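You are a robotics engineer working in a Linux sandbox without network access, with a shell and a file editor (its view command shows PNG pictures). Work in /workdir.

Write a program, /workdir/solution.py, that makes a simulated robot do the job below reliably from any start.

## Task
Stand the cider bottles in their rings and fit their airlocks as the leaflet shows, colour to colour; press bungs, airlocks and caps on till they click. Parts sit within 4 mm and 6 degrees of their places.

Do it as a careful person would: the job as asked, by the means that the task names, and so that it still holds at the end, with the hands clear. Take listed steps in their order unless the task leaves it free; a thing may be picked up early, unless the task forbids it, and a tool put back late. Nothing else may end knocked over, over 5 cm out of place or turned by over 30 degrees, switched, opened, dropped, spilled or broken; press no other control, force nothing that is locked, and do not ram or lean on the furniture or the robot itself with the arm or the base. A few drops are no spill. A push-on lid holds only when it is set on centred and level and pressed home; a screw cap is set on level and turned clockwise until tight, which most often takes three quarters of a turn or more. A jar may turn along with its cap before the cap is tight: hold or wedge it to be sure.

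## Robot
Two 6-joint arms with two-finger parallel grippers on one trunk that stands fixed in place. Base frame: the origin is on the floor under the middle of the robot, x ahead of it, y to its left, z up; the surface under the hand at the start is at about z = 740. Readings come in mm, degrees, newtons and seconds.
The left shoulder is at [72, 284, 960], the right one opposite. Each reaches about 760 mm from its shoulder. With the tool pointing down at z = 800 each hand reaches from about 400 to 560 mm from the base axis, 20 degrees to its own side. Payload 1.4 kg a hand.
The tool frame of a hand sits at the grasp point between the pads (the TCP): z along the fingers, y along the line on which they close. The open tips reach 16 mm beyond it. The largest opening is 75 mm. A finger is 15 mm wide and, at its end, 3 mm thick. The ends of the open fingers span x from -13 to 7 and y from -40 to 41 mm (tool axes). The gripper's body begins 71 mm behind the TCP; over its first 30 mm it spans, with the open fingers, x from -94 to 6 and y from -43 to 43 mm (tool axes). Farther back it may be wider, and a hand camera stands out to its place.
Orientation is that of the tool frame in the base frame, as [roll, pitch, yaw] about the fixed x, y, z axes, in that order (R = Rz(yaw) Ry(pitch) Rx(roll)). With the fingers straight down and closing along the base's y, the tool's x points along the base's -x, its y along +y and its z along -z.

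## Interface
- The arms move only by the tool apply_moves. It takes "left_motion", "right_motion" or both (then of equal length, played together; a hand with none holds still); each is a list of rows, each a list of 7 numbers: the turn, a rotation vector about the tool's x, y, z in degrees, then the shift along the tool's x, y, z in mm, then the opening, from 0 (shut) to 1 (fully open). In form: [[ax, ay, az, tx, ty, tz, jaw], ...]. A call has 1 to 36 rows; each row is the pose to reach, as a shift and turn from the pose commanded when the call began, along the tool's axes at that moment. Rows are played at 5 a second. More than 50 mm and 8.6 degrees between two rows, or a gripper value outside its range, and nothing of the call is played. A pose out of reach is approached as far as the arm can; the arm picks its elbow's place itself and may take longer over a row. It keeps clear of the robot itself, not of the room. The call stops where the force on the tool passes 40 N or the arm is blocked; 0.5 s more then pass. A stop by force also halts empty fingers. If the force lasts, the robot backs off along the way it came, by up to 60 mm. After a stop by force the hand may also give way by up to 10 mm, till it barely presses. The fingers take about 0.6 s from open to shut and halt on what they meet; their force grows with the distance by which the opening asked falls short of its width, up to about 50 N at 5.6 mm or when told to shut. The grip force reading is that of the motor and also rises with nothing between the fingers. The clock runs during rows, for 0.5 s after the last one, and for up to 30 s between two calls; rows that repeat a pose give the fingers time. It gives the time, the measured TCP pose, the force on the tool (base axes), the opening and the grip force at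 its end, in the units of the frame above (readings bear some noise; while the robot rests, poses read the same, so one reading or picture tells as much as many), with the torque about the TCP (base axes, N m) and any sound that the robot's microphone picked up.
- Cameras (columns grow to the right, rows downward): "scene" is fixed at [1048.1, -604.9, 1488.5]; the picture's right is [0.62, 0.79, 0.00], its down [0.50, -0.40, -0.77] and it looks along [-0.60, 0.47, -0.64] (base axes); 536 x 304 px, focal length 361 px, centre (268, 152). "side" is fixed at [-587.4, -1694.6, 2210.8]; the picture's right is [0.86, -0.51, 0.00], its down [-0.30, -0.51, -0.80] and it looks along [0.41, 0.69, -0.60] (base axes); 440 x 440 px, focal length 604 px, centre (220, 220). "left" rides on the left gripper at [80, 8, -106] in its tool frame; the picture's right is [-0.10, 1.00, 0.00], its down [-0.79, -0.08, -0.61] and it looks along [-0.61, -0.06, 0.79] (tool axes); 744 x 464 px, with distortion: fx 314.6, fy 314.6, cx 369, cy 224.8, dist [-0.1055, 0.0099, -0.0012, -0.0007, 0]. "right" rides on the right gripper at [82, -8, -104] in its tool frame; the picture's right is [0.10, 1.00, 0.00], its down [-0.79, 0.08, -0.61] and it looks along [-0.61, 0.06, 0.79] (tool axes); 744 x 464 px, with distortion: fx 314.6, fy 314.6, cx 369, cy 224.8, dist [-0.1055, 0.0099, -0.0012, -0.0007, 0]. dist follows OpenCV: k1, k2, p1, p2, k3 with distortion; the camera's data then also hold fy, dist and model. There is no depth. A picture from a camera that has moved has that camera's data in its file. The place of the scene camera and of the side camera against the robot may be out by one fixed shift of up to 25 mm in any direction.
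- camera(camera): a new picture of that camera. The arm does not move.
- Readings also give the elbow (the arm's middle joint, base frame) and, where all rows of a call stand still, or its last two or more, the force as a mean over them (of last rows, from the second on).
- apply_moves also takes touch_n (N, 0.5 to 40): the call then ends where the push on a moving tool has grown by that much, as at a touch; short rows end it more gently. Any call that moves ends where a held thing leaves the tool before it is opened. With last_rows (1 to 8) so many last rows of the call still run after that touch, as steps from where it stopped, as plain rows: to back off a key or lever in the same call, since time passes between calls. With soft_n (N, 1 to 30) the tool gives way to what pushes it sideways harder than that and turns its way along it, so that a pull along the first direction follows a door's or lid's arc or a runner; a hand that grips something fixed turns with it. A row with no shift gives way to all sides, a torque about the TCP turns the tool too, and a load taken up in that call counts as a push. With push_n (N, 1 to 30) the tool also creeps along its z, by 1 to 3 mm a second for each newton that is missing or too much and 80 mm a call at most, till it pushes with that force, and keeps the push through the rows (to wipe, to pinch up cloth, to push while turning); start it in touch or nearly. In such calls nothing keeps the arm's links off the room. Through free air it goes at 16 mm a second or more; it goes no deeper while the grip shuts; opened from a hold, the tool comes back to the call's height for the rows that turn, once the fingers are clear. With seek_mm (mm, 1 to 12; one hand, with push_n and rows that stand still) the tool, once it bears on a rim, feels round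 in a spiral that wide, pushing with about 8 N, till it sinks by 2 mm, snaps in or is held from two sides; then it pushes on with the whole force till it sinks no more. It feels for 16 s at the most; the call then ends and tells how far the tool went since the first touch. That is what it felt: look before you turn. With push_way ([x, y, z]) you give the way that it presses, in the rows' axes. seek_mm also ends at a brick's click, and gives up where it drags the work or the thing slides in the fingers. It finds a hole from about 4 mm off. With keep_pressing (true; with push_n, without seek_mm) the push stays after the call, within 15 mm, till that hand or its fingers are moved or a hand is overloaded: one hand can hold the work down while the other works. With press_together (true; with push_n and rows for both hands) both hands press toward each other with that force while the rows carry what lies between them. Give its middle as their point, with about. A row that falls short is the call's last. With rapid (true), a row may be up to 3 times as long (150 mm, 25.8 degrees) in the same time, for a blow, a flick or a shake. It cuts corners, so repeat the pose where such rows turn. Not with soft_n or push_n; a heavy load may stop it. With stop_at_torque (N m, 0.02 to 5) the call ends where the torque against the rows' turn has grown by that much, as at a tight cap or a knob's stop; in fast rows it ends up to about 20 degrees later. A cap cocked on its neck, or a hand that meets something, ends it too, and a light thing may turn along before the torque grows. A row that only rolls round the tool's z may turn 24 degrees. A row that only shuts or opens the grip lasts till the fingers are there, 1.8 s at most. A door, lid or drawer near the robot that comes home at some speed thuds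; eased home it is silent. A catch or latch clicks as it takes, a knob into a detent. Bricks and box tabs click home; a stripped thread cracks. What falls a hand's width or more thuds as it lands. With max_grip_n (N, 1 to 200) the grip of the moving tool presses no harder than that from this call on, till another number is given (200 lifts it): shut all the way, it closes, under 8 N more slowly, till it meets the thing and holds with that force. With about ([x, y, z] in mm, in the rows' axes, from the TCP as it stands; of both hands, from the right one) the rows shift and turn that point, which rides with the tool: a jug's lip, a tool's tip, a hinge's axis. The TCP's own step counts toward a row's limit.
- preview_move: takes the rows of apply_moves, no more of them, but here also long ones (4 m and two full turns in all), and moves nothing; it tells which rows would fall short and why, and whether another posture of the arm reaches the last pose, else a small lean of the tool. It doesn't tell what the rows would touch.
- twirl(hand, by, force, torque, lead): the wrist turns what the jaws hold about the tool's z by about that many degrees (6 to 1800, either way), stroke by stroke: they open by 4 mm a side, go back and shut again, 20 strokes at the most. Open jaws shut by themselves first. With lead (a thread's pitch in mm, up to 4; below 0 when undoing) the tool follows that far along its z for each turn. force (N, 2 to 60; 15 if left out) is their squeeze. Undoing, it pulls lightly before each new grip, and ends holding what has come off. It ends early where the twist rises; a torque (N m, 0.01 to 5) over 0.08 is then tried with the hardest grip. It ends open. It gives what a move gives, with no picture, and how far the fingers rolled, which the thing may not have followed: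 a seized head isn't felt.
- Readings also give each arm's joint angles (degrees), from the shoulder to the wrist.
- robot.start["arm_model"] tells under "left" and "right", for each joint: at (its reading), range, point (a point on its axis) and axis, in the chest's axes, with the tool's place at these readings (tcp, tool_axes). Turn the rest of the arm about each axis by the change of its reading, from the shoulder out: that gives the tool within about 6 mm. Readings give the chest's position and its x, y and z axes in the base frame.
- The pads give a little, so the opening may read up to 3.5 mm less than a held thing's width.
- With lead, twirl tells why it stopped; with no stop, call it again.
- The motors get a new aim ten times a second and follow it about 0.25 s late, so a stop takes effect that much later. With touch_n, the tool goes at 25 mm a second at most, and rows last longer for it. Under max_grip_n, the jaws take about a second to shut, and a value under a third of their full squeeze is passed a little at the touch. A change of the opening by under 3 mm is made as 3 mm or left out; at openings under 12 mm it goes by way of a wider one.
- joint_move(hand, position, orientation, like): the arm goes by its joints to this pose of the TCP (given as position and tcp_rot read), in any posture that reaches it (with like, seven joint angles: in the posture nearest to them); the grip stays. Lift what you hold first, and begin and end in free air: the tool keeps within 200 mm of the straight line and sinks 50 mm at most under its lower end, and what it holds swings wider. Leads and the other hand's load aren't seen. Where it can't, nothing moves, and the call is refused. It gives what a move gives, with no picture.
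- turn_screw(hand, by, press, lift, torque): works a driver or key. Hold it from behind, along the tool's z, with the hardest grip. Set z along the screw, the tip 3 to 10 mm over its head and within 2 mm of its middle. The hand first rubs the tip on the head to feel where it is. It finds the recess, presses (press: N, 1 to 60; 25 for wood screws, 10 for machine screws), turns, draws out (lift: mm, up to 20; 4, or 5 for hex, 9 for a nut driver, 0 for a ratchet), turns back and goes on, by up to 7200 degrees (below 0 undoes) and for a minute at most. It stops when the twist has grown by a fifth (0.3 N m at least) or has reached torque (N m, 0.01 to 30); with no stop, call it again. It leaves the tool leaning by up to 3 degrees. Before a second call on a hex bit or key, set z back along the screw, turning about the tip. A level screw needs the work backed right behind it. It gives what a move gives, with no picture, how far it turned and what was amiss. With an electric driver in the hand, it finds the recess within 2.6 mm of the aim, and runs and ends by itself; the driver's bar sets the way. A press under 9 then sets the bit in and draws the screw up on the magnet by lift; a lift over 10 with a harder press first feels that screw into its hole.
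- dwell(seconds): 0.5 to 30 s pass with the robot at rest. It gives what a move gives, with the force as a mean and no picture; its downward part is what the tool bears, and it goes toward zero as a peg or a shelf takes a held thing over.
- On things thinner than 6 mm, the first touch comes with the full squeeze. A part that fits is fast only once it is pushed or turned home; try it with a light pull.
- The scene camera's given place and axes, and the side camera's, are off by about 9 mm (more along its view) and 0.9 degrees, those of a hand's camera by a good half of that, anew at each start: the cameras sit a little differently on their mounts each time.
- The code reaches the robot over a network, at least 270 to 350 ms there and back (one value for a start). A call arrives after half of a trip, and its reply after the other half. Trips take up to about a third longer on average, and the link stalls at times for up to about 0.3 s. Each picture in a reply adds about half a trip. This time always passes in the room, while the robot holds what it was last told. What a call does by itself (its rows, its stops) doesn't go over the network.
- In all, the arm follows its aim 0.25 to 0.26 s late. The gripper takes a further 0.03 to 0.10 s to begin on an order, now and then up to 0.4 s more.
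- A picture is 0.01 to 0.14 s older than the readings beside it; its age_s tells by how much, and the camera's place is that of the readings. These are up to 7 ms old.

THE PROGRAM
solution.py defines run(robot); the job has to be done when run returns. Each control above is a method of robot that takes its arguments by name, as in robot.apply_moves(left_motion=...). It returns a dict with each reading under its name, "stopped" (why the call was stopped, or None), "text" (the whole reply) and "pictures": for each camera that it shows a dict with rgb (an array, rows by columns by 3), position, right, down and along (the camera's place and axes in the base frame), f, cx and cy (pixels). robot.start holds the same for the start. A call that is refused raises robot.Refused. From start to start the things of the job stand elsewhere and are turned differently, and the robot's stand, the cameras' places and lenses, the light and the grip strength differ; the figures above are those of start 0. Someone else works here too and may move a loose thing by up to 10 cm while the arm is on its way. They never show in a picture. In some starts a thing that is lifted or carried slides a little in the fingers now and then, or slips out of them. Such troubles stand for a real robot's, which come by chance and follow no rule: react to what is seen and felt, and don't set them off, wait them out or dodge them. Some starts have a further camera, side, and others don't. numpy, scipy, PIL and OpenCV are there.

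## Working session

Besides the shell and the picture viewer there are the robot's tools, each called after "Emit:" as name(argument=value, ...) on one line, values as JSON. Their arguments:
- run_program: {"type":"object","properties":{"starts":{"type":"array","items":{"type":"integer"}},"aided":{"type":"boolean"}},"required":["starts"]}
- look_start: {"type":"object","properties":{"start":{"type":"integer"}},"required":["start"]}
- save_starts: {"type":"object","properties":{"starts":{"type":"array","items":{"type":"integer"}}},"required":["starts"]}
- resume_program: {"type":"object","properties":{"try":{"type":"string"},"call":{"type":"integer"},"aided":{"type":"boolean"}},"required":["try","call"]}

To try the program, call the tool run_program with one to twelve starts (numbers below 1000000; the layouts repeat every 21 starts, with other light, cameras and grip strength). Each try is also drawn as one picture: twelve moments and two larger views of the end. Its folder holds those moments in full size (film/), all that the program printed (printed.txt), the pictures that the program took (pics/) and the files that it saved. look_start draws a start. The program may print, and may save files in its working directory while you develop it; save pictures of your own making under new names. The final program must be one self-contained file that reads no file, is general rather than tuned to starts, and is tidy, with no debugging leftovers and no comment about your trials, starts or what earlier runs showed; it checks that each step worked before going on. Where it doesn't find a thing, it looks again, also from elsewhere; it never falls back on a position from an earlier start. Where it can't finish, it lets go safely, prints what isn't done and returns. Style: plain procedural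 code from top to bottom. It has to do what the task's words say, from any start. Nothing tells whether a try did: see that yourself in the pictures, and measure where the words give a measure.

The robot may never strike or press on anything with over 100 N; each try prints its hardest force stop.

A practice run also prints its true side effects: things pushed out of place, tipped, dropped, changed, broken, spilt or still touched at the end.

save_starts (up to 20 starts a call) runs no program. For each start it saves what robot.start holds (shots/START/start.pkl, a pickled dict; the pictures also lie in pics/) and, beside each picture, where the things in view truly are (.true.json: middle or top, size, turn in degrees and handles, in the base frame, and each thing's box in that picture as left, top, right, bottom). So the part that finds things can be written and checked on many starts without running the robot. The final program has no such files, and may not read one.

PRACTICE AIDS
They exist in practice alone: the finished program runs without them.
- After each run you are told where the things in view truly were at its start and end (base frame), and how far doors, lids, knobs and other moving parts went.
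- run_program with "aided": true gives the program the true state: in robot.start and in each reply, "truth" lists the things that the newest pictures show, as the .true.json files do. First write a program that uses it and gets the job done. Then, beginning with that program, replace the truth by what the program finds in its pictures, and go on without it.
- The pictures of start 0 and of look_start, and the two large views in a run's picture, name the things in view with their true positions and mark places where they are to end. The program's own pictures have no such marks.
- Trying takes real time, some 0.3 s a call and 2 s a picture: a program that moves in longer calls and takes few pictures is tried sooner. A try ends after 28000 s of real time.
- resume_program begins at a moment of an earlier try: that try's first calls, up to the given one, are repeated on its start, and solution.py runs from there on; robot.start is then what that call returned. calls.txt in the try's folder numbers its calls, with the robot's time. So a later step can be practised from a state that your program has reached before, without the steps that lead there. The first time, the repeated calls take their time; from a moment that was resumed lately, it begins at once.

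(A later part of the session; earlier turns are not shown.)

```bash
cd /workdir && cat src/4_plan.py
```

```text
# ---------------------------------------------------------------- collisions

def finger_balls():
    balls = []
    for z in (14.5, 7, 0, -12, -24, -37, -52):
        r = np.interp(z, [-55, -35, -12.7, 14.5], [11.3, 8.3, 3.6, 1.5])
        back = np.interp(z, [-52, -45, -10, 14.5], [-60, -55, -26, -6.5])
        balls += [[x, r, z, r] for x in np.linspace(6 - r, back + r, 3)]
    return np.array(balls)


# The hand as balls (x, y, z, radius) in the tool frame: one finger, then palm, wrist and camera.
FINGER_BALLS = finger_balls()
HAND_BALLS = np.array([[x, y, -86, 17] for x in (-9, -33, -57, -81) for y in (-28, 0, 28)]
                      + [[-86, y, -68, 11] for y in (-32, 0, 32)] + [[-44, y, -118, 30] for y in (-15, 15)]
                      + [[-44, 0, -166, 36], [15, 0, -112, 18], [50, 0, -112, 18], [88, -8, -116, 15], [88, 8, -116, 15]])
TABLE_SLAB = Record(pose=(np.array([0, 0, TABLE - 500]), np.eye(3)), half=np.array([3e3, 3e3, 500]), spare=0)
# The robot's own platform, trunk and shoulders, with the room that it keeps from them.
BODY = [Record(pose=(np.array(centre), np.eye(3)), half=np.array(half), spare=spare) for centre, half, spare in (
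    ((0, 0, 828), (142, 412, 5), 40), ((0, 0, 1200), (40, 400), 50),
    ((60, 300, 950), (60, 120), 14), ((60, -300, 950), (60, 120), 14))]


def solids_of(thing, pose=None, stack=None, spare=4):
    """Boxes (three half sizes) and cylinders (two) that stand for a thing, with the room to spare round them."""
    pose = pose or thing.pose
    if thing.kind == "rack":
        return [Record(pose=compose(pose, (15 * Z, np.eye(3))), half=np.array([90, 30, 15]), spare=0)]
    solids = []
    for k, kind in enumerate(stack or thing.stack):
        for radius, low, high in CYLINDERS[kind]:
            centre = Z * ((SEAT[kind] if k else 0) + (low + high) / 2)
            solids.append(Record(pose=compose(pose, (centre, np.eye(3))), half=np.array([radius, (high - low) / 2]),
                                 spare=spare * (thing.kind == "bottle")))
    return solids


def tray_pose():
    rings = [the("ring", colour).pose[0] for colour in COLOURS]
    span = max((a - b for a in rings for b in rings), key=norm)
    return np.r_[np.mean(rings, axis=0)[:2], TABLE], turn(Z * heading(span))


def scene(*without):
    """Everything that an arm could hit."""
    solids = [TABLE_SLAB]
    if all(the("ring", colour).pose for colour in COLOURS):
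        solids += [Record(pose=tray_pose(), half=np.array(half), spare=0) for half in ([150, 47, 20], [176, 10, 6])]
    if world.leaflet:
        solids.append(Record(pose=world.leaflet[0], half=world.leaflet[1], spare=0))
    for thing in world.things:
        if thing.pose and not thing.holder and thing not in without:
            solids += solids_of(thing)
    return solids


def gaps(points, radii, solids, enough=70):
    """Distance of each ball from the nearest solid."""
    flat, radii = points.reshape(-1, 3), np.broadcast_to(radii, points.shape[:-1]).ravel()
    nearest = np.full(len(flat), float(enough))
    for solid in solids:
        (centre, R), size = solid.pose, norm(solid.half) + solid.spare
        near = np.flatnonzero(flat[:, 2] - radii < centre[2] + size + nearest)
        near = near[norm(flat[near] - centre) - radii[near] < size + nearest[near]]
        local = np.abs((flat[near] - centre) @ R)
        beyond = (np.c_[norm(local[:, :2]), local[:, 2]] if len(solid.half) == 2 else local) - solid.half
        distance = norm(np.maximum(beyond, 0)) + np.minimum(beyond.max(1), 0) - radii[near] - solid.spare
        nearest[near] = np.minimum(nearest[near], distance)
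    return nearest.reshape(points.shape[:-1])


def balls_of(kind, pose):
    """Balls that fill a round thing."""
    balls = []
    for radius, low, high in CYLINDERS[kind]:
        r = min(radius, (high - low) / 2, 12)
        hoop = (radius - r) * level(np.arange(0, 360, 45.0 if radius > r else 360.0))
        balls += [np.r_[pose[0] + pose[1] @ (point + Z * h), r]
                  for h in np.linspace(low + r, high - r, int((high - low) / 30) + 2) for point in hoop]
    return np.array(balls)


def joints_for(arm, p, R):
    """About the joint readings at which the tool truly has these poses."""
    shift, back = invert(foot_error(arm))
    return inverse(arm, shift + p @ back.T, back @ R) - joint_error(arm, HOME)


def freedom(q):
    """Degrees to the nearest joint limit."""
    return np.minimum(q - LIMITS[0], LIMITS[1] - q).min(-1)


def clearance(arm, p, R, width, solids, load=None):
    """Least distance of arm, hand and load from the solids at each tool pose; very low out of reach."""
    q = joints_for(arm, p, R)
    room, fine = np.full(len(p), -99.0), freedom(q) > -1.5
    if fine.any():
        p, R, q, width = p[fine], R[fine], q[fine], np.broadcast_to(width, fine.shape)[fine]
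        balls = np.vstack([FINGER_BALLS, FINGER_BALLS * [1, -1, 1, 1], HAND_BALLS] + ([] if load is None else [load]))
        sides = np.sign(balls[:, 1]) * (np.arange(len(balls)) < 2 * len(FINGER_BALLS))
        centres = balls[:, :3] + (width[:, None] * sides / 2)[..., None] * Y
        ahead = level(q[:, 0])
        pitch = q[:, 1:4].sum(1)[:, None]
        upper, last, out = (np.sin(a) * ahead + np.cos(a) * Z for a in np.radians([q[:, 1:2], pitch, pitch - 90]))
        elbow = arm.base + LINKS[0, 0] * ahead + LINKS[1, 2] * upper
        wrist = p - R @ LINKS[5] - LINKS[3, 2] * last
        motor = wrist + 70 * last + 60 * out
        links = [motor, elbow - 100 * upper, wrist + 37 * last, *np.linspace(elbow, wrist, 7)]
        hand = p[:, None] + centres @ R.transpose(0, 2, 1)
        least = gaps(np.hstack([hand, np.stack(links, 1)]), np.r_[balls[:, 3], 46, [40] * 9], solids).min(1)
        close = norm(hand[..., :2].mean(1) * [1, 0.45]) < 380
        least[close] -= 99 * (gaps(hand[close], balls[:, 3], BODY, 1).min(1) < 0)
        room[fine] = least
    return room


# ---------------------------------------------------------------- paths

# A hand's place: heading, distance and height from its shoulder's axis, azimuth against that heading, tilt and bank.
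PLACE_SCALE = np.array([7, 1, 1, 3, 4, 3.0])


def place_of(arm, pose):
    p, R = pose
    yaw, azimuth, bank = heading(p - arm.base), heading(R[:, 1]) - 90, np.degrees(np.arcsin(R[2, 1]))
    tilt = np.degrees(np.arctan2(R[:, 2] @ level(azimuth), -R[:, 0] @ level(azimuth)))
    return np.array([yaw, norm((p - arm.base)[:2]), p[2], wrap(azimuth - yaw), tilt, bank])


def poses_at(arm, places):
    yaw, distance, height, swing, tilt, bank = np.moveaxis(places, -1, 0)
    p = arm.base * [1, 1, 0] + level(yaw) * distance[..., None] + Z * height[..., None]
    return p, aimed(yaw + swing, tilt, bank)


def own_side(arm, yaw, distance, height, swing, tilt):
    """A place whose angles count outward from the robot's middle."""
    return np.array([arm.side * yaw, distance, height, arm.side * swing, tilt, 0.0])


def parking(arm):
    return own_side(arm, 35, 250, 1100, 0, 28)


def detours(place, upright):
    """A place itself, then places above and behind it, some with the hand turned straight ahead."""
    shifts = np.c_[block((0, -12, 12), (0, -50, -110, -180, -250), (0, 50, 110, 170, 230, 290)), np.zeros((90, 3))]
    turns = [(0, place[4])] if upright else [(0, 22), (0, 45), (place[3] * 0.7, 40)]
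    return np.vstack([place + shifts] + [(place + shifts) * [1, 1, 1, 0, 0, 0] + [0, 0, 0, *t, 0] for t in turns])


def find_path(arm, start, goal, width, solids, load=None, upright=False):
    """Places along a short way from start to goal that keeps well clear of everything; None if there is none."""
    solids = solids + [Record(pose=TABLE_SLAB.pose, half=TABLE_SLAB.half, spare=15)]
    ends = np.array([start, goal])
    end_room = clearance(arm, *poses_at(arm, ends), width, solids, load)
    if end_room[1] < -25:
        return None

    def room_along(a, b):
        """The least room on the way, apart from what has to be put up with near the ends."""
        steps = a + np.linspace(0, 1, int(norm((b - a) * PLACE_SCALE) / 14) + 3)[1:, None] * (b - a)
        excused = (end_room - 1.5 + 0.2 * norm((steps[:, None] - ends) * PLACE_SCALE)).min(1)
        room = clearance(arm, *poses_at(arm, steps), width, solids, load)
        return np.min(room, where=room < excused, initial=70)

    if room_along(start, goal) > 40:
        return ends
    vias = [detours(end, upright) for end in ends]
    rooms = [np.r_[70, clearance(arm, *poses_at(arm, via[1:]), width, solids, load)] for via in vias]
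    known = [np.arange(len(via)) == 0 for via in vias]
    first, last = (norm((via - via[0]) * PLACE_SCALE) + 50 * ~at_end for via, at_end in zip(vias, known))
    lengths = first[:, None] + last + norm((vias[0][:, None] - vias[1]) * PLACE_SCALE)
    order = np.transpose(np.unravel_index(np.argsort(lengths, axis=None), lengths.shape))
    for margin in (40, 22, 10):
        tries = skip = 0
        for pair in order[(rooms[0][order[:, 0]] > margin) & (rooms[1][order[:, 1]] > margin)]:
            for via, room, done, k in zip(vias, rooms, known, pair):
                if not done[k] and min(rooms[0][pair[0]], rooms[1][pair[1]]) > margin:
                    room[k], done[k] = room_along(via[0], via[k]), True
            if min(rooms[0][pair[0]], rooms[1][pair[1]]) > margin and (skip := skip - 1) < 0:
                if room_along(vias[0][pair[0]], vias[1][pair[1]]) > margin:
                    return [start] + [via[k] for via, k in zip(vias, pair) if k] + [goal]
                tries += 1
                skip = tries ** 2 // 100
    return None


# ---------------------------------------------------------------- grasps

# Where each kind is held: height on its axis, how far beyond the TCP that point lies, and the squeeze (N).
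HOLD = {"bottle": (131.5, 4, 40), "bung": (20.5, 10, 14), "airlock": (42, 4, 22), "float": (33, 9, 14),
        "cap": (11, 10, 12)}
GIRTH = {"bottle": 34, "bung": 34, "airlock": 34, "float": 22, "cap": 40}
UPSIDE_DOWN = {"bung": (4, 23), "airlock": (42, 34), "float": (11, 22)}       # height and girth at which to take it
MOUTH = {"bottle": 20, "bung": 145, "airlock": 159, "float": 225, "cap": 225}  # where a foot enters, over the tray
RELEASE = dict(SEAT, float=206)                                               # where that foot is let go
PRESS = {"bung": (26, 19), "airlock": (60, 54), "cap": (14, 22)}                # height pressed at, and the opening
PRESS_GAP = {"bung": 18, "airlock": 42, "cap": 18}                            # where the hand looks first, above that
LEAN = {"bottle": 0.3, "bung": 1.5, "airlock": 3, "float": 1, "cap": 1.5}     # how far a part may lean when set on
HOVER, STANDOFF = 14, 65                                                      # over a mouth, and back from a grasp
HOOK = 13                                                                     # a cap's lean as it is hooked on
EASY = 8                                                                      # the highest cost of an easy grasp
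BOTTLE_WEIGHT, TOWING_PUSH = 4.3, 3.5


def way_back(R, kind=None):
    """The direction in which a hand draws back from a grasp; from a bottle, so that the label stays in view."""
    return unit(0.55 * R[..., 0] + 0.15 * Z - R[..., 2] if kind == "bottle" else Z - R[..., 2])


def upright_tilt(axis):
    """The tool's tilt at which this direction of the tool frame points up."""
    return np.degrees(np.arctan2(-axis[..., 0], -axis[..., 2]))


def ground_frame(pose):
    """A level frame at a thing's foot, turned with it if it lies."""
    return pose[0], np.eye(3) if is_standing(pose) else turn(Z * heading(-pose[1][:, 2]))


def grasp_choices(kind, pose, towards, awkward):
    """Columns of: azimuth, tilt, bank, skew of the jaws, height on the thing's axis, girth there, mm short of it."""
    height, girth, tilts = HOLD[kind][0], GIRTH[kind], np.r_[-32:36:4, 36:57:2.0]
    if is_standing(pose):
        if pose[1][2, 2] < 0:
            (height, girth), tilts = UPSIDE_DOWN[kind], tilts[(tilts <= -16) | (tilts >= 42)]
        azimuths, holds = towards + np.arange(-110, 111, 10.0), [(height, girth)]
        shorts = girth * np.array([0, 0.17, 0.26, 0.33, 0.38, 0.43][:2 + awkward * (4 if kind == "bung" else 1)])
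        banks, skews = [0], [0]
    else:
        azimuths, holds = heading(-pose[1][:, 2]) + np.array([0, 180]), [(height, girth)]
        banks, skews, shorts = [0], [0], [0]
        if awkward and kind == "airlock":
            holds += [(56, girth), (72, girth), (21, 17)]
        if awkward:
            banks, skews = [0, -10, 10, -20, 20, -28, 28], [0, -15, 15, -30, 30, -42, 42]
    grid = np.meshgrid(azimuths, tilts, banks, skews, np.arange(len(holds)), shorts)
    azimuth, tilt, bank, skew, hold, short = (a.ravel() for a in grid)
    return np.vstack([azimuth + skew, tilt, bank, skew, np.array(holds).T[:, hold], short])


def grasps(arm, thing, pose, solids, awkward=False):
    """The ways to take a thing that are in reach and clear, the best first."""
    kind, towards = thing.kind, heading(pose[0] - arm.base)
    azimuth, tilt, bank, skew, height, girth, short = choices = grasp_choices(kind, pose, towards, awkward)
    R = aimed(azimuth, tilt, bank)
    depth = np.minimum(HOLD[kind][1] + np.abs(bank) / 3.5, 11)
    point = pose[0] + pose[1][:, 2] * height[:, None]
    p = point - R[..., 2] * depth[:, None] - level(azimuth) * short[:, None]
    q = joints_for(arm, p, R)
    keep = (freedom(q) > 2 - awkward) & ((short == 0) | (norm((p - arm.base)[:, :2]) > 560))
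    keep &= (np.abs(skew) <= 15) | np.isin(height, (56, 21))
    p, R, point, q = p[keep], R[keep], point[keep], q[keep]
    azimuth, tilt, bank, skew, height, girth, short = choices[:, keep]
    own = solids_of(thing, pose, spare=0)
    above = [solid for solid in solids if solid is not TABLE_SLAB]
    found = []
    for extra in (20, 9):
        width = np.minimum(girth / np.cos(np.radians(skew)) + 15 * np.abs(np.tan(np.radians(skew))) + extra, 75)
        shut = np.where(skew == 0, girth + 8, width)
        fine = (clearance(arm, p, R, width, [TABLE_SLAB]) > 1) & (clearance(arm, p, R, shut, own) > 0.5)
        room = np.where(fine, 70.0, -99.0)
        for back in (0, 15, 35, STANDOFF):
            ok = room > 1
            way = p[ok] + back * way_back(R[ok], kind)
            room[ok] = np.minimum(room[ok], clearance(arm, way, R[ok], width[ok], above) - back / 15)
        cost = np.abs(wrap(azimuth - towards)) / 60 + np.abs(tilt - (34 if kind == "bottle" else 15)) / 20
        cost += 12 / np.clip(room, 1, 14) + (extra < 20) + 6 / freedom(q) + np.maximum(33 - q[:, 2], 0) / 5
        cost += short / 2 + (bank / 12) ** 2 + (skew / 18) ** 2 + 2 * (girth < GIRTH[kind])
        cost += np.random.default_rng(thing.failures).uniform(-1, 1, len(cost)) * min(thing.failures, 3) / 2
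        for k in np.flatnonzero(room > 1):
            square = compose(invert((p[k], R[k])), (point[k], turn(Z * skew[k])))
            found.append(Record(arm=arm, width=width[k], girth=girth[k], cost=cost[k],
                                tool=compose(invert(ground_frame(pose)), (p[k], R[k])),
                                held=compose(square, (pose[0] - point[k], pose[1])), info=choices[:, keep][:, k]))
    return sorted(found, key=lambda grasp: grasp.cost)


def holding(held, foot, R):
    """Tool pose(s) that put a held thing's foot here."""
    return foot - R @ held[0], R


def fitting(arm, kind, held, base, solids, spare=6):
    """The best (cost, tool rotation) with which to fit a held thing to the stack at base; None if there is none."""
    tilt = upright_tilt(held[1][:, 2])
    if not spare - 28 < tilt < 92 - 2 * spare:
        return None
    swing, best_tilt = np.arange(-60, 61, 10.0), 66 if tilt > 58 else 34 if kind == "bottle" else min(tilt, 30)
    azimuth = heading(base - arm.base) + swing
    low, R = holding(held, base + Z * RELEASE[kind], aimed(azimuth, tilt))
    high = low + Z * (MOUTH[kind] + HOVER + 4 - RELEASE[kind])
    room = np.minimum(clearance(arm, low, R, GIRTH[kind] + 20, solids),
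                      clearance(arm, high - 30 * level(azimuth), R, GIRTH[kind], solids, balls_of(kind, held)))
    if kind == "cap":
        hooked = holding(held, base + Z * MOUTH[kind], aimed(azimuth, tilt + HOOK))
        room = np.minimum(room, clearance(arm, *hooked, GIRTH[kind] + 20, solids))
    slack = freedom(joints_for(arm, high, R))
    cost = np.abs(swing) / 40 + 20 / np.clip(room, 1, 25) + 10 / np.maximum(slack, 1) + abs(tilt - best_tilt) / 13
    cost[(room < spare / 2) | (slack < spare)] = np.inf
    return (cost.min(), R[cost.argmin()]) if np.isfinite(cost.min()) else None


def direct_grasps(thing, pose, base, here, there):
    """The grasps with which one hand can both take a thing and fit it, among these solids here and there."""
    found = []
    for arm in world.arms:
        fits = {}
        for grasp in grasps(arm, thing, pose, here) if norm((base - arm.base)[:2]) < 640 else []:
            key = round(upright_tilt(grasp.held[1][:, 2]))
            if grasp.cost > EASY:
                break
            if key not in fits:
                fits[key] = fitting(arm, thing.kind, grasp.held, base, there)
            if fits[key]:
                grasp.cost += fits[key][0]
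                found.append(grasp)
    return sorted(found, key=lambda grasp: grasp.cost)


def first_open(thing, options, solids):
    """The first of these grasps to which there is a way from afar."""
    shut = []
    for grasp in options:
        p, R = compose(ground_frame(thing.pose), grasp.tool)
        if len(shut) < 10 and not any(arm is grasp.arm and norm(angles(R @ other.T)) < 14 for arm, other in shut):
            goal = place_of(grasp.arm, (p + STANDOFF * way_back(R, thing.kind), R))
            if find_path(grasp.arm, parking(grasp.arm), goal, grasp.width, solids) is not None:
                return grasp
            shut.append((grasp.arm, R))
    return None


def any_grasps(thing, solids):
    """The grasps of either hand, with awkward ones if need be; the best first."""
    found = []
    for awkward in (False, True):
        found += [grasp for arm in world.arms for grasp in grasps(arm, thing, thing.pose, solids, awkward)]
        if any(grasp.cost < EASY for grasp in found):
            break
    return sorted(found, key=lambda grasp: grasp.cost)


def any_grasp(thing, solids):
    return first_open(thing, any_grasps(thing, solids), solids)


def towing(thing, solids):
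    """The arm, tool pose and pull with which shut fingers can drag a low part from beyond reach; None if they can't."""
    arm, middle = nearest_arm(thing.pose[0]), middle_of(thing)
    outward = heading(middle - arm.base)
    if middle[2] > TABLE + 20 or norm((middle - arm.base)[:2]) < 620:
        return None
    R = np.array([aimed(outward, tilt) @ turn(Z * roll) for tilt in range(40, 69, 2) for roll in range(-90, 91, 15)])
    p = middle + Z * (middle[2] - TABLE) + level(outward) * 8 * (thing.kind == "bung") - R[..., 2] * 14
    slack = freedom(joints_for(arm, p + 12 * Z, R))
    for pull in (-length * level(outward + swing) for length in (50, 70, 90) for swing in (0, 25, -25, 50, -50)):
        if gaps(np.linspace(middle, middle + pull, 8), RADIUS[thing.kind], solids[1:]).min() > 10 and any(
                grasp.cost < EASY for grasp in grasps(arm, thing, moved(thing.pose, np.r_[pull, 0 * X]), solids)):
            room = np.min([clearance(arm, p + share * pull, R, 0, solids) for share in (0, 0.5, 1)], axis=0)
            best = np.minimum(room, slack).argmax()
            if min(room[best], slack[best]) > 4:
                return arm, (p[best], R[best]), pull
    return None


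def pressing(kind, base, solids, handy):
    """The arm, tool pose and opening with which best to press a part home."""
    height, width = PRESS[kind]
    swing, tilt = (a.ravel() for a in np.meshgrid(np.arange(-40, 41, 10.0), np.arange(4, 45, 2.0)))
    options = []
    for arm in world.arms:
        R = aimed(heading(base - arm.base) + swing, tilt)
        p = base + Z * (SEAT[kind] + height) - R @ ([0, 0, 4] if kind == "airlock" else [4, 0, 14.6])
        slack = freedom(joints_for(arm, p + Z * PRESS_GAP[kind], R))
        room = clearance(arm, p, R, width, solids)
        cost = np.abs(swing) / 20 + tilt / 10 + 20 / np.clip(room, 1, 25) + 8 / np.maximum(slack, 1) + (arm is not handy)
        options += [(cost[k], arm, (p[k], R[k])) for k in np.flatnonzero((room > 4) & (slack > 4))]
    if not options:
        raise Setback("no room to press it")
    return min(options, key=lambda option: option[0])[1:] + (width,)


def nearest_arm(point):
    return min(world.arms, key=lambda arm: norm(point - arm.base))


def vantages(point, azimuth, distances):
    """Arms and tool poses with a clear, close view of a point, looking about along this azimuth; the best first."""
    swing, tilt, back = (a.ravel() for a in np.meshgrid(np.arange(-110, 111, 10.0), (10, 25, 40), distances))
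    solids, options = scene(), []
    for arm in world.arms:
        looking = heading(point - arm.base) + swing
        R = aimed(looking, tilt)
        p = point - R[..., 2] * back[:, None]
        sight = gaps(np.linspace(p + R @ arm.mount[0], point, 12)[:9], 0, solids[1:]).min(0)
        cost = np.abs(wrap(looking - azimuth)) / 25 + np.abs(swing) / 80 + np.abs(tilt - 25) / 20 + back / 100
        cost += 3 * (sight < 8) + arm.parked
        fine = (clearance(arm, p, R, 75, solids) > 22) & (freedom(joints_for(arm, p, R)) > 6)
        options += [(cost[k], arm, (p[k], R[k])) for k in np.flatnonzero(fine)]
    return [option[1:] for option in sorted(options, key=lambda option: option[0])]


def table_grid():
    """Points on the part of the table over which the things are spread."""
    centre, R = tray_pose()
    spread = (np.array([middle_of(thing) for thing in world.things if thing.pose]) - centre) @ R
    xs, ys = (np.linspace(low, high, int((high - low) / 24) + 2) for low, high in zip(spread.min(0)[:2], spread.max(0)))
    return centre + block(xs, ys, (0,)) @ R.T


def ways_to_rest(thing):
    """The ways to set a held thing down: its lean once it rests, and the tool's tilt, which may fall short of that."""
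    kind, upright, ways = thing.kind, upright_tilt(thing.pose[1][:, 2]), []
    fallen = [sign * FALLEN[kind][0] for sign in (1, -1)] + [180] if kind in FALLEN else []
    for lean in fallen + [0] * (kind != "airlock"):
        tilt = wrap(upright + lean)
        slack = 26 if kind == "cap" or lean % 180 else 4
        near = np.clip(tilt, -26, 50)
        near = tilt + np.clip(near - tilt, -slack, slack) if abs(near - tilt) > 3 else tilt
        if -34 < near < 57:
            ways.append((lean, near, abs(near - tilt) / 8 + {0: 0, 180: 20}.get(lean, 4 * (kind != "airlock"))))
    return ways


def resting_place(arm, thing, base, later, keep_clear=None):
    """Where to put a held thing down so that it is easy to fit: its poses on release and at rest, the tool's rotation."""
    kind, here = thing.kind, scene()
    room = gaps(world.table + 20 * Z, 0, [solid for solid in here + later if solid is not TABLE_SLAB], 120)
    spots, room = world.table[room > 50], room[room > 50]
    shared = np.max([norm((spots - other.base)[:, :2]) for other in world.arms], axis=0) < 500
    k, swing = (a.ravel() for a in np.meshgrid(np.arange(len(spots)), np.arange(-100, 101, 20.0)))
    azimuth, outward = heading(spots[k] - arm.base) + swing, (spots[k] - nearest_arm(base).base) * [1, 1, 0]
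    tries = []
    for lean, tilt, effort in ways_to_rest(thing):
        held_lean = tilt - upright_tilt(thing.pose[1][:, 2])
        forth, _, up = resting(kind, 0 * X, 0, held_lean)[0]
        R = aimed(azimuth, tilt)
        p = holding(thing.pose, spots[k] + forth * level(azimuth) + up * Z, R)[0]
        cost = effort + np.abs(swing) / 80 + 150 / room[k] + shared[k] + np.abs(norm(outward) - 350) / 60
        cost += 8 / np.clip(freedom(joints_for(arm, p, R)), 0.1, 20)
        if lean % 180:
            cost += 3 * np.maximum(0.3 + np.sign(lean) * (level(azimuth) * unit(outward)).sum(1), 0)
        if keep_clear:
            cost += 9 * (norm((spots[k] - middle_of(keep_clear))[:, :2]) < 230)
        order = np.argsort(cost)[:600]
        fine = clearance(arm, p[order], R[order], GIRTH[kind] + 20, [TABLE_SLAB]) > 0
        for lift in (25, 60):
            fine &= clearance(arm, p[order] + Z * lift, R[order], GIRTH[kind] + 20, here) > 18
        tries += [(cost[j], *(resting(kind, spots[k[j]], azimuth[j], a) for a in (held_lean, lean)), R[j])
                  for j in order[fine][:60:4]]
    if not tries:
        raise Setback("no free place to put it down")
    rated = []
    for cost, released, pose, R in sorted(tries, key=lambda t: t[0]):
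        onward = direct_grasps(thing, pose, base, here + later, later)
        rated.append((cost / 2 + (onward[0].cost if onward else 50), released, pose, R))
        if sum(rating[0] < 50 for rating in rated) >= 4:
            break
    return min(rated, key=lambda rating: rating[0])[1:]
```

```bash
cd /workdir && cat src/5_move.py
```

```text
# ---------------------------------------------------------------- moving

def ask(control, **arguments):
    """Call one of the robot's controls and count the clicks heard."""
    reply = control(**arguments)
    world.clicks += "snap" in str(reply.get("heard"))
    return reply


def tool_pose(arm):
    return true_pose(arm, read_joints(arm))


def readings_for(arm, pose):
    q = inverse(arm, *compose(invert(foot_error(arm)), pose))
    return q - joint_error(arm, q)


def bearing(arm, q, point):
    """How far the soft joints must be commanded beyond q to push down with 1 N at this point."""
    return -COMPLIANCE * np.degrees(jacobian(arm, q, point)[2]) / 1000


def command_for(arm, pose):
    q = readings_for(arm, pose)
    return q + arm.trim - arm.burden * bearing(arm, q, pose[0])


def within_limits(q):
    """Joint angles that come near q, the shoulder and wrist making up for an elbow that can't straighten."""
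    excess = max(LIMITS[0, 2] + 0.3 - q[2], 0)
    return np.clip(q + excess * np.array([0, -0.49, 1, -0.51, 0, 0]), LIMITS[0] + 0.3, LIMITS[1] - 0.3)


def halted(arm, reason):
    """Count the next rows from where the arm has come to rest."""
    arm.trim = np.zeros(6)
    arm.command = command_for(arm, tool_pose(arm))
    raise Setback(reason)


def play(arm, commands, **options):
    """Send joint commands as rows; a call that is stopped or falls short is a setback."""
    rows, last = [], arm.command
    for q in map(within_limits, commands):
        p, R = compose(invert(forward(arm, last)), forward(arm, q))
        count = int(max(norm(p) / 44, norm(angles(R)) / 7.6)) + 1
        rows += [last + (q - last) * (k + 1) / count for k in range(count)]
        last = q
    for k in range(0, len(rows), 36):
        origin = invert(forward(arm, arm.command))
        steps = [compose(origin, forward(arm, q)) for q in rows[k:k + 36]]
        motion = [[*angles(R).tolist(), *p.tolist(), arm.jaw] for p, R in steps]
        reply = ask(world.robot.apply_moves, **{arm.name + "_motion": motion}, **options)
        take_readings(reply)
        arm.command, arm.parked = rows[k:k + 36][-1], False
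        if reply["stopped"] or "out of reach" in reply["text"]:
            halted(arm, reply["stopped"] or "out of reach")


def eased(count):
    return (1 - np.cos(np.pi * np.arange(1, count + 1) / count)) / 2


def glide(arm, pose, step=10):
    """Go straight to a true pose, so many mm a row; a stretched arm gets longer to come to rest."""
    start = tool_pose(arm)
    twist = np.r_[pose[0] - start[0], angles(pose[1] @ start[1].T)]
    count = int(max(norm(twist[:3]) / step, norm(twist[3:]) / 4)) + 2
    commands = [command_for(arm, moved(start, twist * share)) for share in eased(count)]
    play(arm, commands + commands[-1:] * (2 if commands[-1][2] < 36 else 0))


def settle(arm, pose, tolerance, tries=3):
    """Work off what the soft joints fall short of a true pose; its height counts half."""
    for _ in range(tries):
        if norm((tool_pose(arm)[0] - pose[0]) * [1, 1, 0.5]) < tolerance:
            break
        arm.trim = np.clip(arm.trim + 0.7 * (readings_for(arm, pose) - read_joints(arm)), -4, 4)
        play(arm, [command_for(arm, pose)])


def room_at(arm, pose, width, *ignored):
    return clearance(arm, pose[0][None], pose[1][None], width, scene(*ignored))[0]


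def way_to(arm, pose):
    load = arm.load and balls_of(arm.load.kind, arm.load.pose)
    return find_path(arm, place_of(arm, tool_pose(arm)), place_of(arm, pose), arm.width, scene(), load, arm.burden > 0)


def travel(arm, pose):
    """Go to a true pose round all that is in the way, the other arm having made room."""
    for other in world.arms:
        if other is not arm and not other.parked and not other.load:
            park(other)
    path = way_to(arm, pose)
    if path is None and not arm.load and not arm.parked:
        park(arm)
        path = way_to(arm, pose)
    if path is None:
        raise Setback("no free way")
    follow(arm, path)


def follow(arm, path):
    arm.trim = np.zeros(6)
    for a, b in zip(path, path[1:]):
        p, R = poses_at(arm, np.linspace(a, b, 10))
        rows = max(norm(np.diff(p, axis=0)).sum() / 24, sum(norm(angles(A.T @ B)) for A, B in zip(R, R[1:])) / 4.5)
        places = a + eased(int(rows * (1.4 if arm.burden else 1)) + 3)[:, None] * (b - a)
        play(arm, [command_for(arm, pose) for pose in zip(*poses_at(arm, places))])
        if norm(tool_pose(arm)[0] - p[-1]) > 20:
            halted(arm, "the arm is off its course")


def park(arm):
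    """Take an arm up and out of the way."""
    start, goal = place_of(arm, tool_pose(arm)), parking(arm)
    path = find_path(arm, start, goal, arm.width, scene())
    follow(arm, [start, start + [0, -20, 60, 0, 0, 0], goal] if path is None else path)
    arm.parked = True


def set_jaws(arm, width, **options):
    arm.jaw = float(np.clip(width / 75, 0, 1))
    play(arm, [arm.command] * 3, **options)


# ---------------------------------------------------------------- looking

# Places from which a hand surveys the table: heading, distance, height, swing and tilt.
SURVEY = [(45, 260, 1040, 0, 11), (0, 260, 1040, 0, 11), (-45, 280, 1040, 0, 12), (-40, 420, 1060, 0, 27),
          (-10, 420, 1060, 0, 27), (22, 400, 1060, 0, 25), (0, 380, 1040, -50, 30), (-20, 380, 1040, 50, 30)]
MORE_SURVEY = [(85, 280, 1040, 0, 12), (55, 420, 1060, 0, 27), (70, 380, 1040, 50, 30), (25, 530, 1010, 0, 37),
               (0, 530, 1010, 0, 37), (-25, 530, 1010, 0, 37), (-20, 220, 1040, 0, 10)]


def snapshot(arm):
    return make_view(arm, ask(world.robot.camera, camera=arm.name)["pictures"][arm.name])


def stations(places, arms):
    return [(arm, poses_at(arm, own_side(arm, *place))) for arm in arms for place in places]


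def views_from(posts):
    """Pictures from those of these arms and tool poses that can be reached."""
    views = []
    for arm, pose in posts:
        if room_at(arm, pose, 75) > 15 and way_to(arm, pose) is not None:
            arm.jaw = 1.0
            travel(arm, pose)
            views.append(snapshot(arm))
    return views


def survey():
    """Map the table with both hand cameras."""
    views = []
    for arm in sorted(world.arms, key=lambda arm: arm.side * arm.reading[0][1]):
        views.append(snapshot(arm))
        park(arm)
    views += views_from(stations(SURVEY, world.arms))
    map_table(views)
    for arm in world.arms[::-1]:
        if not all(thing.pose for thing in world.things):
            more = views_from(stations(MORE_SURVEY, [arm]))
            for view in more:
                study(view)
            views = more + views
            locate_missing(views, SURE)
    locate_missing(views, LIKELY)
    if not all(the("ring", colour).pose for colour in COLOURS):
        raise Setback("the three rings are not found")
    world.table = table_grid()


def search(thing):
    """Look for a thing: first from close to where it was last seen, then from all round."""
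    thing.lost, posts, views = False, stations(SURVEY + MORE_SURVEY, world.arms), []
    if thing.last_seen is not None:
        spot = np.r_[thing.last_seen[:2], TABLE + LENGTH[thing.kind]]
        posts.sort(key=lambda post: norm(post[1][0] + 250 * post[1][1][:, 2] - spot))
        outward = heading(spot - nearest_arm(spot).base)
        posts[:0] = [post for swing in (0, 70, -70) for post in vantages(spot, outward + swing, (130, 200))[:1]]
    for post in posts:
        for view in views_from([post]):
            study(view)
            views.insert(0, view)
            if len(views) in (2, 3, 5, 8, 12, 18) and locate(thing, views, least=SURE):
                return
    if not locate(thing, views):
        raise Setback("not found")


def forget(thing):
    if thing.pose:
        thing.last_seen = tool_pose(thing.holder)[0] if thing.holder else middle_of(thing)
    thing.pose = thing.holder = thing.seat = None
    thing.lost, thing.laid_ready = True, False


def look(arm, *wanted):
    """Take a picture and follow all things in it, also those that have moved; try harder for the wanted ones."""
    view = snapshot(arm)
    study(view)
    for thing in world.things:
        if thing.pose and thing.holder in (None, arm) and not thing.seen:
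            memory, loose = remember(), not (thing.holder or thing.seat or thing.kind == "ring")
            if thing in wanted:
                loosen(thing, [6, 1.5, 6, 5, 15, 5] if thing.holder else
                       [6, 6, 0, 0, 0, 0] if is_standing(thing.pose) else [6, 6, 2, 4, 4, 15])
                thing.seen = track(view, thing)
            if not thing.seen:
                restore(memory)
                if loose and outline(view, thing, thing.pose).share > 0.6:
                    thing.seen = locate(thing, [view], middle_of(thing))
                if not thing.seen:
                    restore(memory)
                place_camera(view)
                mark_hidden(view)
    if arm.load and not (arm.load.seen and arm.load.seen.score > 0.72):
        arm.load.seen = find_slid(view, arm.load) or arm.load.seen
    return view


def look_at(point, azimuth, *wanted):
    """Look at a point from close by, about along this azimuth."""
    for arm, pose in vantages(point, azimuth, (70, 130))[:12]:
        if way_to(arm, pose) is not None:
            arm.jaw = 1.0
            travel(arm, pose)
            return look(arm, *wanted)
    raise Setback("no place to look from")


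def inspect(thing):
    """Look at one end of a float, to tell its open end from its closed one."""
    thing.ends_known, axis = True, thing.pose[1][:, 2]
    outward = thing.pose[0] - nearest_arm(thing.pose[0]).base
    look_at(middle_of(thing), heading(outward if is_standing(thing.pose) else axis * np.sign(axis @ outward)), thing)
    if not thing.seen:
        forget(thing)
```

```bash
cd /workdir && cat src/6_job.py
```

```text
# ---------------------------------------------------------------- taking and putting down

def pick(thing, grasp):
    """Take a thing up, checking by eye that it is still there and by touch that it is held."""
    arm = grasp.arm
    planned = goal = compose(ground_frame(thing.pose), grasp.tool)
    arm.jaw = grasp.width / 75
    travel(arm, (goal[0] + STANDOFF * way_back(goal[1], thing.kind), goal[1]))
    for back in (22, 0):
        loosen(thing, [1, 1, 0, 0, 0, 0])
        view = look(arm, thing)
        if not thing.seen and (back or outline(view, thing, thing.pose).share > 0.5):
            forget(thing)
            raise Setback("it is not where it was")
        goal = compose(ground_frame(thing.pose), grasp.tool)
        if norm(goal[0] - planned[0]) > 10 or norm(angles(goal[1].T @ planned[1])) > 10:
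            raise Setback("it has moved")
        if room_at(arm, goal, grasp.width, thing) < -2:
            raise Setback("something is in the way")
        glide(arm, (goal[0] + back * way_back(goal[1], thing.kind), goal[1]))
    settle(arm, goal, 0.9, 4)
    miss = compose(invert(tool_pose(arm)), goal)[0]
    if norm(miss) > 5:
        raise Setback("the fingers did not get round it")
    set_jaws(arm, 0, max_grip_n=HOLD[thing.kind][2])
    if not -8 < arm.width - grasp.girth < 5:
        set_jaws(arm, grasp.width)
        raise Setback("the fingers missed it")
    assume(thing, (grasp.held[0] + miss * [1, 0, 1], grasp.held[1]), [1, 0.7, 1, 1.5, 3, 1.5], arm)
    thing.squash = np.clip(1 - (arm.width + 1.5) / grasp.girth, 0, 0.15) * (thing.kind == "bung")
    arm.load, arm.burden, thing.seat = thing, BOTTLE_WEIGHT * (thing.kind == "bottle"), None
    glide(arm, (goal[0] + 35 * Z, goal[1]), 6)
    check_load(arm)


def check_load(arm):
    if arm.width < 6:
        raise Setback("it slipped from the fingers")
    loosen(arm.load, [0.3, 0.1, 0.3, 0.3, 0.7, 0.3])


def carrying(arm, foot, axis, R):
    """The tool pose, turned about as R, at which the held thing has this foot and axis."""
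    return holding(arm.load.pose, foot, aligning(R @ arm.load.pose[1][:, 2], axis) @ R)


def let_go(arm, sigma):
    """Open the fingers where the held thing is and draw back."""
    thing, (p, R) = arm.load, tool_pose(arm)
    assume(thing, compose((p, R), thing.pose), sigma)
    if arm.burden:
        arm.burden, arm.trim = 0.0, np.zeros(6)
        glide(arm, (p, R))
    arm.load = None
    set_jaws(arm, arm.width + 20)
    glide(arm, (p + 30 * way_back(R, thing.kind), R))


def foot_of(arm):
    return compose(tool_pose(arm), arm.load.pose)[0]


def put_down(arm, keep_clear=None):
    """Put the held thing on the table where it is easy to take again."""
    thing = arm.load
    look(arm, thing)
    (foot, attitude), rest, R = resting_place(arm, thing, next_base(thing), future(thing.kind, thing), keep_clear)
    travel(arm, carrying(arm, foot + 25 * Z, attitude[:, 2], R))
    check_load(arm)
    look(arm, thing)
    above = carrying(arm, foot + 6 * Z, attitude[:, 2], R)
    glide(arm, above)
    settle(arm, above, 1.5)
    glide(arm, carrying(arm, foot - 0.8 * Z, attitude[:, 2], R), 3)
    let_go(arm, [1] * 6)
    thing.laid_ready, spread = thing.kind != "bottle", 3 + between(attitude[:, 2], rest[1][:, 2]) / 6
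    assume(thing, rest, [spread, spread, 0.4, 0.3, 0.3, 0] if is_standing(rest) else [spread, spread, 1, 2, 2, 5])


def tow(thing, arm, pose, pull):
    """Drag a part closer with the shut fingertips resting on it."""
    (p, R), planned = pose, thing.pose[0]
    arm.jaw = 0.6
    travel(arm, (p + 45 * way_back(R), R))
    loosen(thing, [1, 1, 0, 0, 0, 0])
    look(arm, thing)
    if not thing.seen:
        forget(thing)
        raise Setback("it is not where it was")
    if norm(thing.pose[0] - planned) > 10:
        raise Setback("it has moved")
    p, arm.jaw = p + thing.pose[0] - planned, 0.0
    glide(arm, (p + 12 * Z, R))
    settle(arm, (p + 12 * Z, R), 2)
    way = [p + 4 * Z, p, p, p] + [p + pull * share for share in eased(14)] + [p + pull] * 2
    forces = np.r_[0, 0.3, 0.7, np.ones(len(way) - 3)] * TOWING_PUSH
    commands = [command_for(arm, (point, R)) for point in way]
    play(arm, [q + force * bearing(arm, q, point) for q, force, point in zip(commands, forces, way)])
    play(arm, [command_for(arm, (p + pull + Z * up, R)) for up in (0, 10, 25, 40)])
    set_jaws(arm, 45)
    assume(thing, moved(thing.pose, np.r_[pull, 0 * X]), [5, 5, 0.4, 0.3, 0.3, 0 if is_standing(thing.pose) else 10])
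    look(arm, thing)
    if not thing.seen:
        forget(thing)
    elif norm(thing.pose[0] - planned) < 15:
        raise Setback("it did not come along")


def relay(thing, keep_clear=None, depth=0):
    """Bring a thing to a handier place, first taking away what is in the way."""
    for planner in (any_grasp, towing):
        way = planner(thing, scene(thing))
        if way and planner is towing:
            return tow(thing, *way)
        if way:
            pick(thing, way)
            return put_down(way.arm, keep_clear)
        others = sorted((other for other in loose_things() if other is not thing and other.pose),
                        key=lambda other: norm(middle_of(other) - middle_of(thing)))[:7]
        if depth < 2 and planner(thing, scene(thing, *others)):
            for other in others[::-1]:
                rest = [kept for kept in others if kept is not other]
                if planner(thing, scene(thing, *rest)):
                    others = rest
            return relay(min(others, key=lambda other: any_grasp(other, scene(other)) is None), thing, depth + 1)
    raise Setback("no hand can get at it")


# ---------------------------------------------------------------- fitting

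# Where to try a seat's mouth, one after another: so far beyond and to the left of where it is seen.
DODGES = ((0, 0), (1.5, 0), (-1.5, 0), (1, 1.3), (1, -1.3), (3.2, 0), (-1, 1.3), (-1, -1.3), (-3.2, 0), (0, 0),
          (3, 1.5), (3, -1.5))


def loose_things():
    return [thing for thing in world.things if thing.kind in STEPS and not thing.seat]


def seat_for(thing):
    """The ring or bottle on which a part belongs."""
    if thing.kind == "float":
        return next(the("bottle", colour) for colour in COLOURS if "float" not in the("bottle", colour).stack)
    return the("ring" if thing.kind == "bottle" else "bottle", thing.colour)


def next_base(thing):
    return the("ring", seat_for(thing).colour).pose[0]


def future(kind, thing):
    """The solids that a part of this kind may have to keep clear of when its turn comes."""
    solids = scene(*[other for other in world.things if other.kind in STEPS])
    for colour in COLOURS:
        stack = STEPS[:STEPS.index(kind) + (colour != seat_for(thing).colour)]
        solids += solids_of(the("bottle", colour), the("ring", colour).pose, stack) if stack else []
    return solids


def take_aim(arm, seat, R):
    """Hover over a seat till the picture shows the held part straight above it."""
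    height = MOUTH[arm.load.kind] + HOVER
    for _ in range(3):
        over = carrying(arm, on_axis(seat, height), Z, R)
        glide(arm, over)
        check_load(arm)
        look(arm, arm.load, seat)
        if norm(carrying(arm, on_axis(seat, height), Z, R)[0] - over[0]) < 3:
            break
    if not arm.load.seen:
        raise Setback("the held part is not seen")


def dip(arm, mouth, R):
    """Lower the held part straight into a mouth, a little way."""
    close = carrying(arm, mouth + 4 * Z, Z, R)
    glide(arm, close, 5)
    settle(arm, close, 1.0 if arm.load.kind == "float" else 0.6, 5)
    play(arm, [command_for(arm, carrying(arm, mouth - Z * depth, Z, R)) for depth in (0.5, 5)])


def hook_on(arm, mouth, R):
    """Hook the near edge of the held cap over a rim, draw it up against the cup and swing it down."""
    ahead = level(heading(R[:, 1]) - 90)
    steps = ((-4, 9, 1), (-4, 1.5, 1), (-1, 1.2, 1), (2, 1, 1), (2, 0, 0.7), (2, -1.5, 0.4), (1.5, -3, 0.1), (1, -5, 0))
    poses = [carrying(arm, mouth + forth * ahead + up * Z, Z - ahead * share * np.tan(np.radians(HOOK)), R)
             for forth, up, share in steps]
    glide(arm, poses[0], 5)
    glide(arm, poses[1], 4)
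    settle(arm, poses[1], 0.8)
    play(arm, [command_for(arm, pose) for pose in poses[2:]])


def sink(arm, seat, R, dodge):
    """Lower a part that has entered its seat all the way; tells whether it went down, and straight."""
    thing, goal = arm.load, on_axis(seat, RELEASE[arm.load.kind])
    glide(arm, carrying(arm, goal - Z + dodge, Z, R), 3)
    if thing.kind != "float":
        loosen(thing, [1.5, 0.3, 1.5, 1, 4, 1])
        look(arm, thing, seat)
    foot, attitude = compose(tool_pose(arm), thing.pose)
    if (foot - goal)[2] < (MOUTH[thing.kind] - RELEASE[thing.kind]) / 2 and between(attitude[:, 2], Z) < 8:
        return True
    glide(arm, moved(tool_pose(arm), np.r_[12 * Z, 0 * X]), 4)
    return False


def insert(arm, seat):
    """Set the held part on its seat, aiming by eye and feeling round where it lands on the rim."""
    thing = arm.load
    kind = thing.kind
    look(arm, thing)
    way = fitting(arm, kind, thing.pose, seat.pose[0], scene(), 2)
    if way is None:
        raise Setback("it lies badly in the fingers")
    R = way[1]
    ahead, left = level(heading(R[:, 1]) - np.array([90, 0]))
    travel(arm, carrying(arm, on_axis(seat, MOUTH[kind] + HOVER) - 30 * ahead, Z, R))
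    check_load(arm)
    loosen(seat, [0.7, 0.7, 0, 0, 0, 0])
    look(arm, thing, seat)
    for count, (forth, across) in enumerate(DODGES):
        take_aim(arm, seat, R)
        if room_at(arm, carrying(arm, on_axis(seat, RELEASE[kind]), Z, R), GIRTH[kind] + 20) < -3:
            raise Setback("it lies badly in the fingers")
        dodge = (forth * ahead + across * left) * (1.5 if kind in ("bottle", "float") else 1)
        mouth = on_axis(seat, MOUTH[kind]) + dodge
        (hook_on if kind == "cap" and count % 4 != 3 else dip)(arm, mouth, R)
        if (mouth - foot_of(arm))[2] > 2 and sink(arm, seat, R, dodge / 2):
            let_go(arm, [1] * 6)
            thing.seat = seat
            return assume(thing, (on_axis(seat, SEAT[kind]), np.eye(3)), [1.5, 1.5, 1, LEAN[kind], LEAN[kind], 0])
        loosen(thing, [0.2, 0, 0.2, 0, 2, 0])
    raise Setback("it does not go in")


def push_until_click(arm, lever):
    """Push down ever harder at this point of the tool, holding it steady sideways, then ease off."""
    clicks, start, (p, R) = world.clicks, arm.command, arm.reading
    point = p + R @ lever
    J = jacobian(arm, read_joints(arm), point)
    push, steer = bearing(arm, read_joints(arm), point), np.zeros(6)
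    for force in np.arange(3, 43, 3):
        play(arm, [start + push * (force - 1.5) + steer, start + push * force + steer])
        if world.clicks > clicks:
            break
        now = arm.reading
        drift = np.r_[(point - now[0] - now[1] @ lever) * [1, 1, 0], angles(R @ now[1].T) / 2]
        steer += 0.7 * np.linalg.lstsq(J, drift, rcond=None)[0]
    play(arm, [start + (arm.command - start) * share for share in np.linspace(0.9, 0, 8)])
    return world.clicks > clicks


def press(thing, handy):
    """Press a part that sits on its stack till it clicks."""
    kind, bottle = thing.kind, thing.seat
    arm, (p, R), width = pressing(kind, bottle.pose[0], scene(thing, bottle), handy)
    offset = p - bottle.pose[0] - Z * SEAT[kind]
    arm.jaw = width / 75
    travel(arm, (p + Z * PRESS_GAP[kind], R))
    view = look(arm, thing, bottle)
    if not thing.seen and not find_askew(view, thing):
        forget(thing)
        raise Setback("it is not on its bottle")
    if norm(thing.pose[0] - on_axis(bottle, SEAT[kind])) > 6 or between(thing.pose[1][:, 2], Z) > 12:
        thing.seat = None
        raise Setback("it sits askew")
    lean = aligning(Z, thing.pose[1][:, 2])
    goal = compose((thing.pose[0], lean), (offset + Z * 4 * (kind != "airlock"), R))
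    glide(arm, goal, 6)
    settle(arm, goal, 1.0)
    if kind == "airlock":
        set_jaws(arm, 0, max_grip_n=35)
    glide(arm, (on_axis(bottle, SEAT[kind]) + offset, R), 2)
    clicked = push_until_click(arm, R.T @ (Z * PRESS[kind][0] - offset))
    if kind == "airlock":
        set_jaws(arm, width)
    glide(arm, (p + Z * PRESS_GAP[kind], R))
    loosen(bottle, [0.7, 0.7, 0, 0, 0, 0])
    if not clicked:
        raise Setback("no click")


def confirm(thing, arm):
    """Make sure that a part which has been set on its seat is home, and count it to its stack."""
    if thing.kind in PRESS:
        press(thing, arm)
    elif thing.kind == "bottle":
        look(arm, thing)
        if not thing.seen or norm((thing.pose[0] - thing.seat.pose[0])[:2]) > 5:
            forget(thing)
            raise Setback("it does not stand in its ring")
    else:
        cup = on_axis(thing.seat, MOUTH["float"])
        views = (look_at(cup, heading(cup - arm.base) + swing, thing.seat) for swing in (0, 50))
        if not any(shows_float(view, thing.seat) for view in views):
            forget(thing)
            raise Setback("it is not in its cup")
    if thing.kind != "bottle":
        thing.seat.stack.append(thing.kind)
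        thing.pose = None
    thing.fitted = True


# ---------------------------------------------------------------- the job

def endangered():
    """A loose part that would be hard to get at once the bottles and their fittings stand in its way."""
    for thing in loose_things():
        if thing.pose and thing.failures < 4 and norm(thing.pose[0] - thing.safe_at) > 5:
            later = any_grasp(thing, future(thing.kind, thing))
            now = later and later.cost > 6 and any_grasp(thing, scene(thing))
            if not later or (now and now.cost < later.cost - 3):
                return thing
            thing.safe_at = thing.pose[0]


def advance(thing):
    """Take the next step with this part."""
    if thing.seat:
        return confirm(thing, min(world.arms, key=lambda arm: arm.parked))
    if not thing.pose:
        return search(thing)
    seat, solids = seat_for(thing), scene(thing)
    grasp = first_open(thing, direct_grasps(thing, thing.pose, seat.pose[0], solids, solids), solids)
    if grasp:
        pick(thing, grasp)
        insert(grasp.arm, seat)
    else:
        relay(thing)


def recover():
    """After a setback, note what has left the fingers and lift the working hand clear."""
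    for arm in world.arms:
        if not arm.parked:
            if arm.load and arm.width < 6:
                forget(arm.load)
                arm.load, arm.burden, arm.trim = None, 0.0, np.zeros(6)
            if not arm.load and arm.jaw == 0:
                set_jaws(arm, arm.width + 20)
            p, R = tool_pose(arm)
            if room_at(arm, (p, R), arm.width) < 15:
                glide(arm, (p + 30 * way_back(R), R))


def attempt(step, thing):
    """Do a step with a thing; a setback counts against that thing."""
    try:
        step(thing)
    except (Setback, world.robot.Refused) as setback:
        print(f"{thing.colour} {thing.kind}: {setback}")
        thing.failures += 1
        try:
            recover()
        except (Setback, world.robot.Refused) as setback:
            print(f"drawing back: {setback}")


def next_part(kind):
    """The part of this kind to go on with: one that is under way or laid ready, else the one farthest off."""
    parts = [thing for thing in world.things if thing.kind == kind and not thing.fitted]
    return min(parts, default=None, key=lambda thing: (
        not thing.seat, thing.failures // 2, thing.pose is None, not thing.laid_ready,
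        -min(norm((thing.pose[0] - arm.base)[:2]) for arm in world.arms) if thing.pose else 0))


def do_step(kind):
    """Fit all three parts of one kind; tells whether that worked."""
    for _ in range(80):
        thing = next_part(kind)
        if thing is None or thing.failures > 10:
            return thing is None
        held = [arm.load for arm in world.arms if arm.load]
        lost = [part for part in loose_things() if part.lost and not part.pose]
        unsure = [part for part in loose_things() if part.pose and not part.ends_known]
        if held:
            attempt(lambda part: put_down(part.holder), held[0])
        elif lost:
            attempt(search, lost[0])
        elif unsure:
            attempt(inspect, unsure[0])
        elif not thing.seat and (risky := endangered()):
            attempt(relay, risky)
        else:
            attempt(advance, thing)
    return False


def run(robot):
    new_world(robot)
    try:
        survey()
        all(do_step(kind) for kind in STEPS)
        for arm in world.arms:
            if arm.load:
                attempt(lambda part: put_down(part.holder), arm.load)
            park(arm)
    except (Setback, robot.Refused) as setback:
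        print(f"Stopped: {setback}")
    undone = [f"{thing.colour} {thing.kind}" for thing in world.things if thing.kind in STEPS and not thing.fitted]
    print("Not fitted: " + ", ".join(undone) if undone else "All three bottles are fitted.")
```

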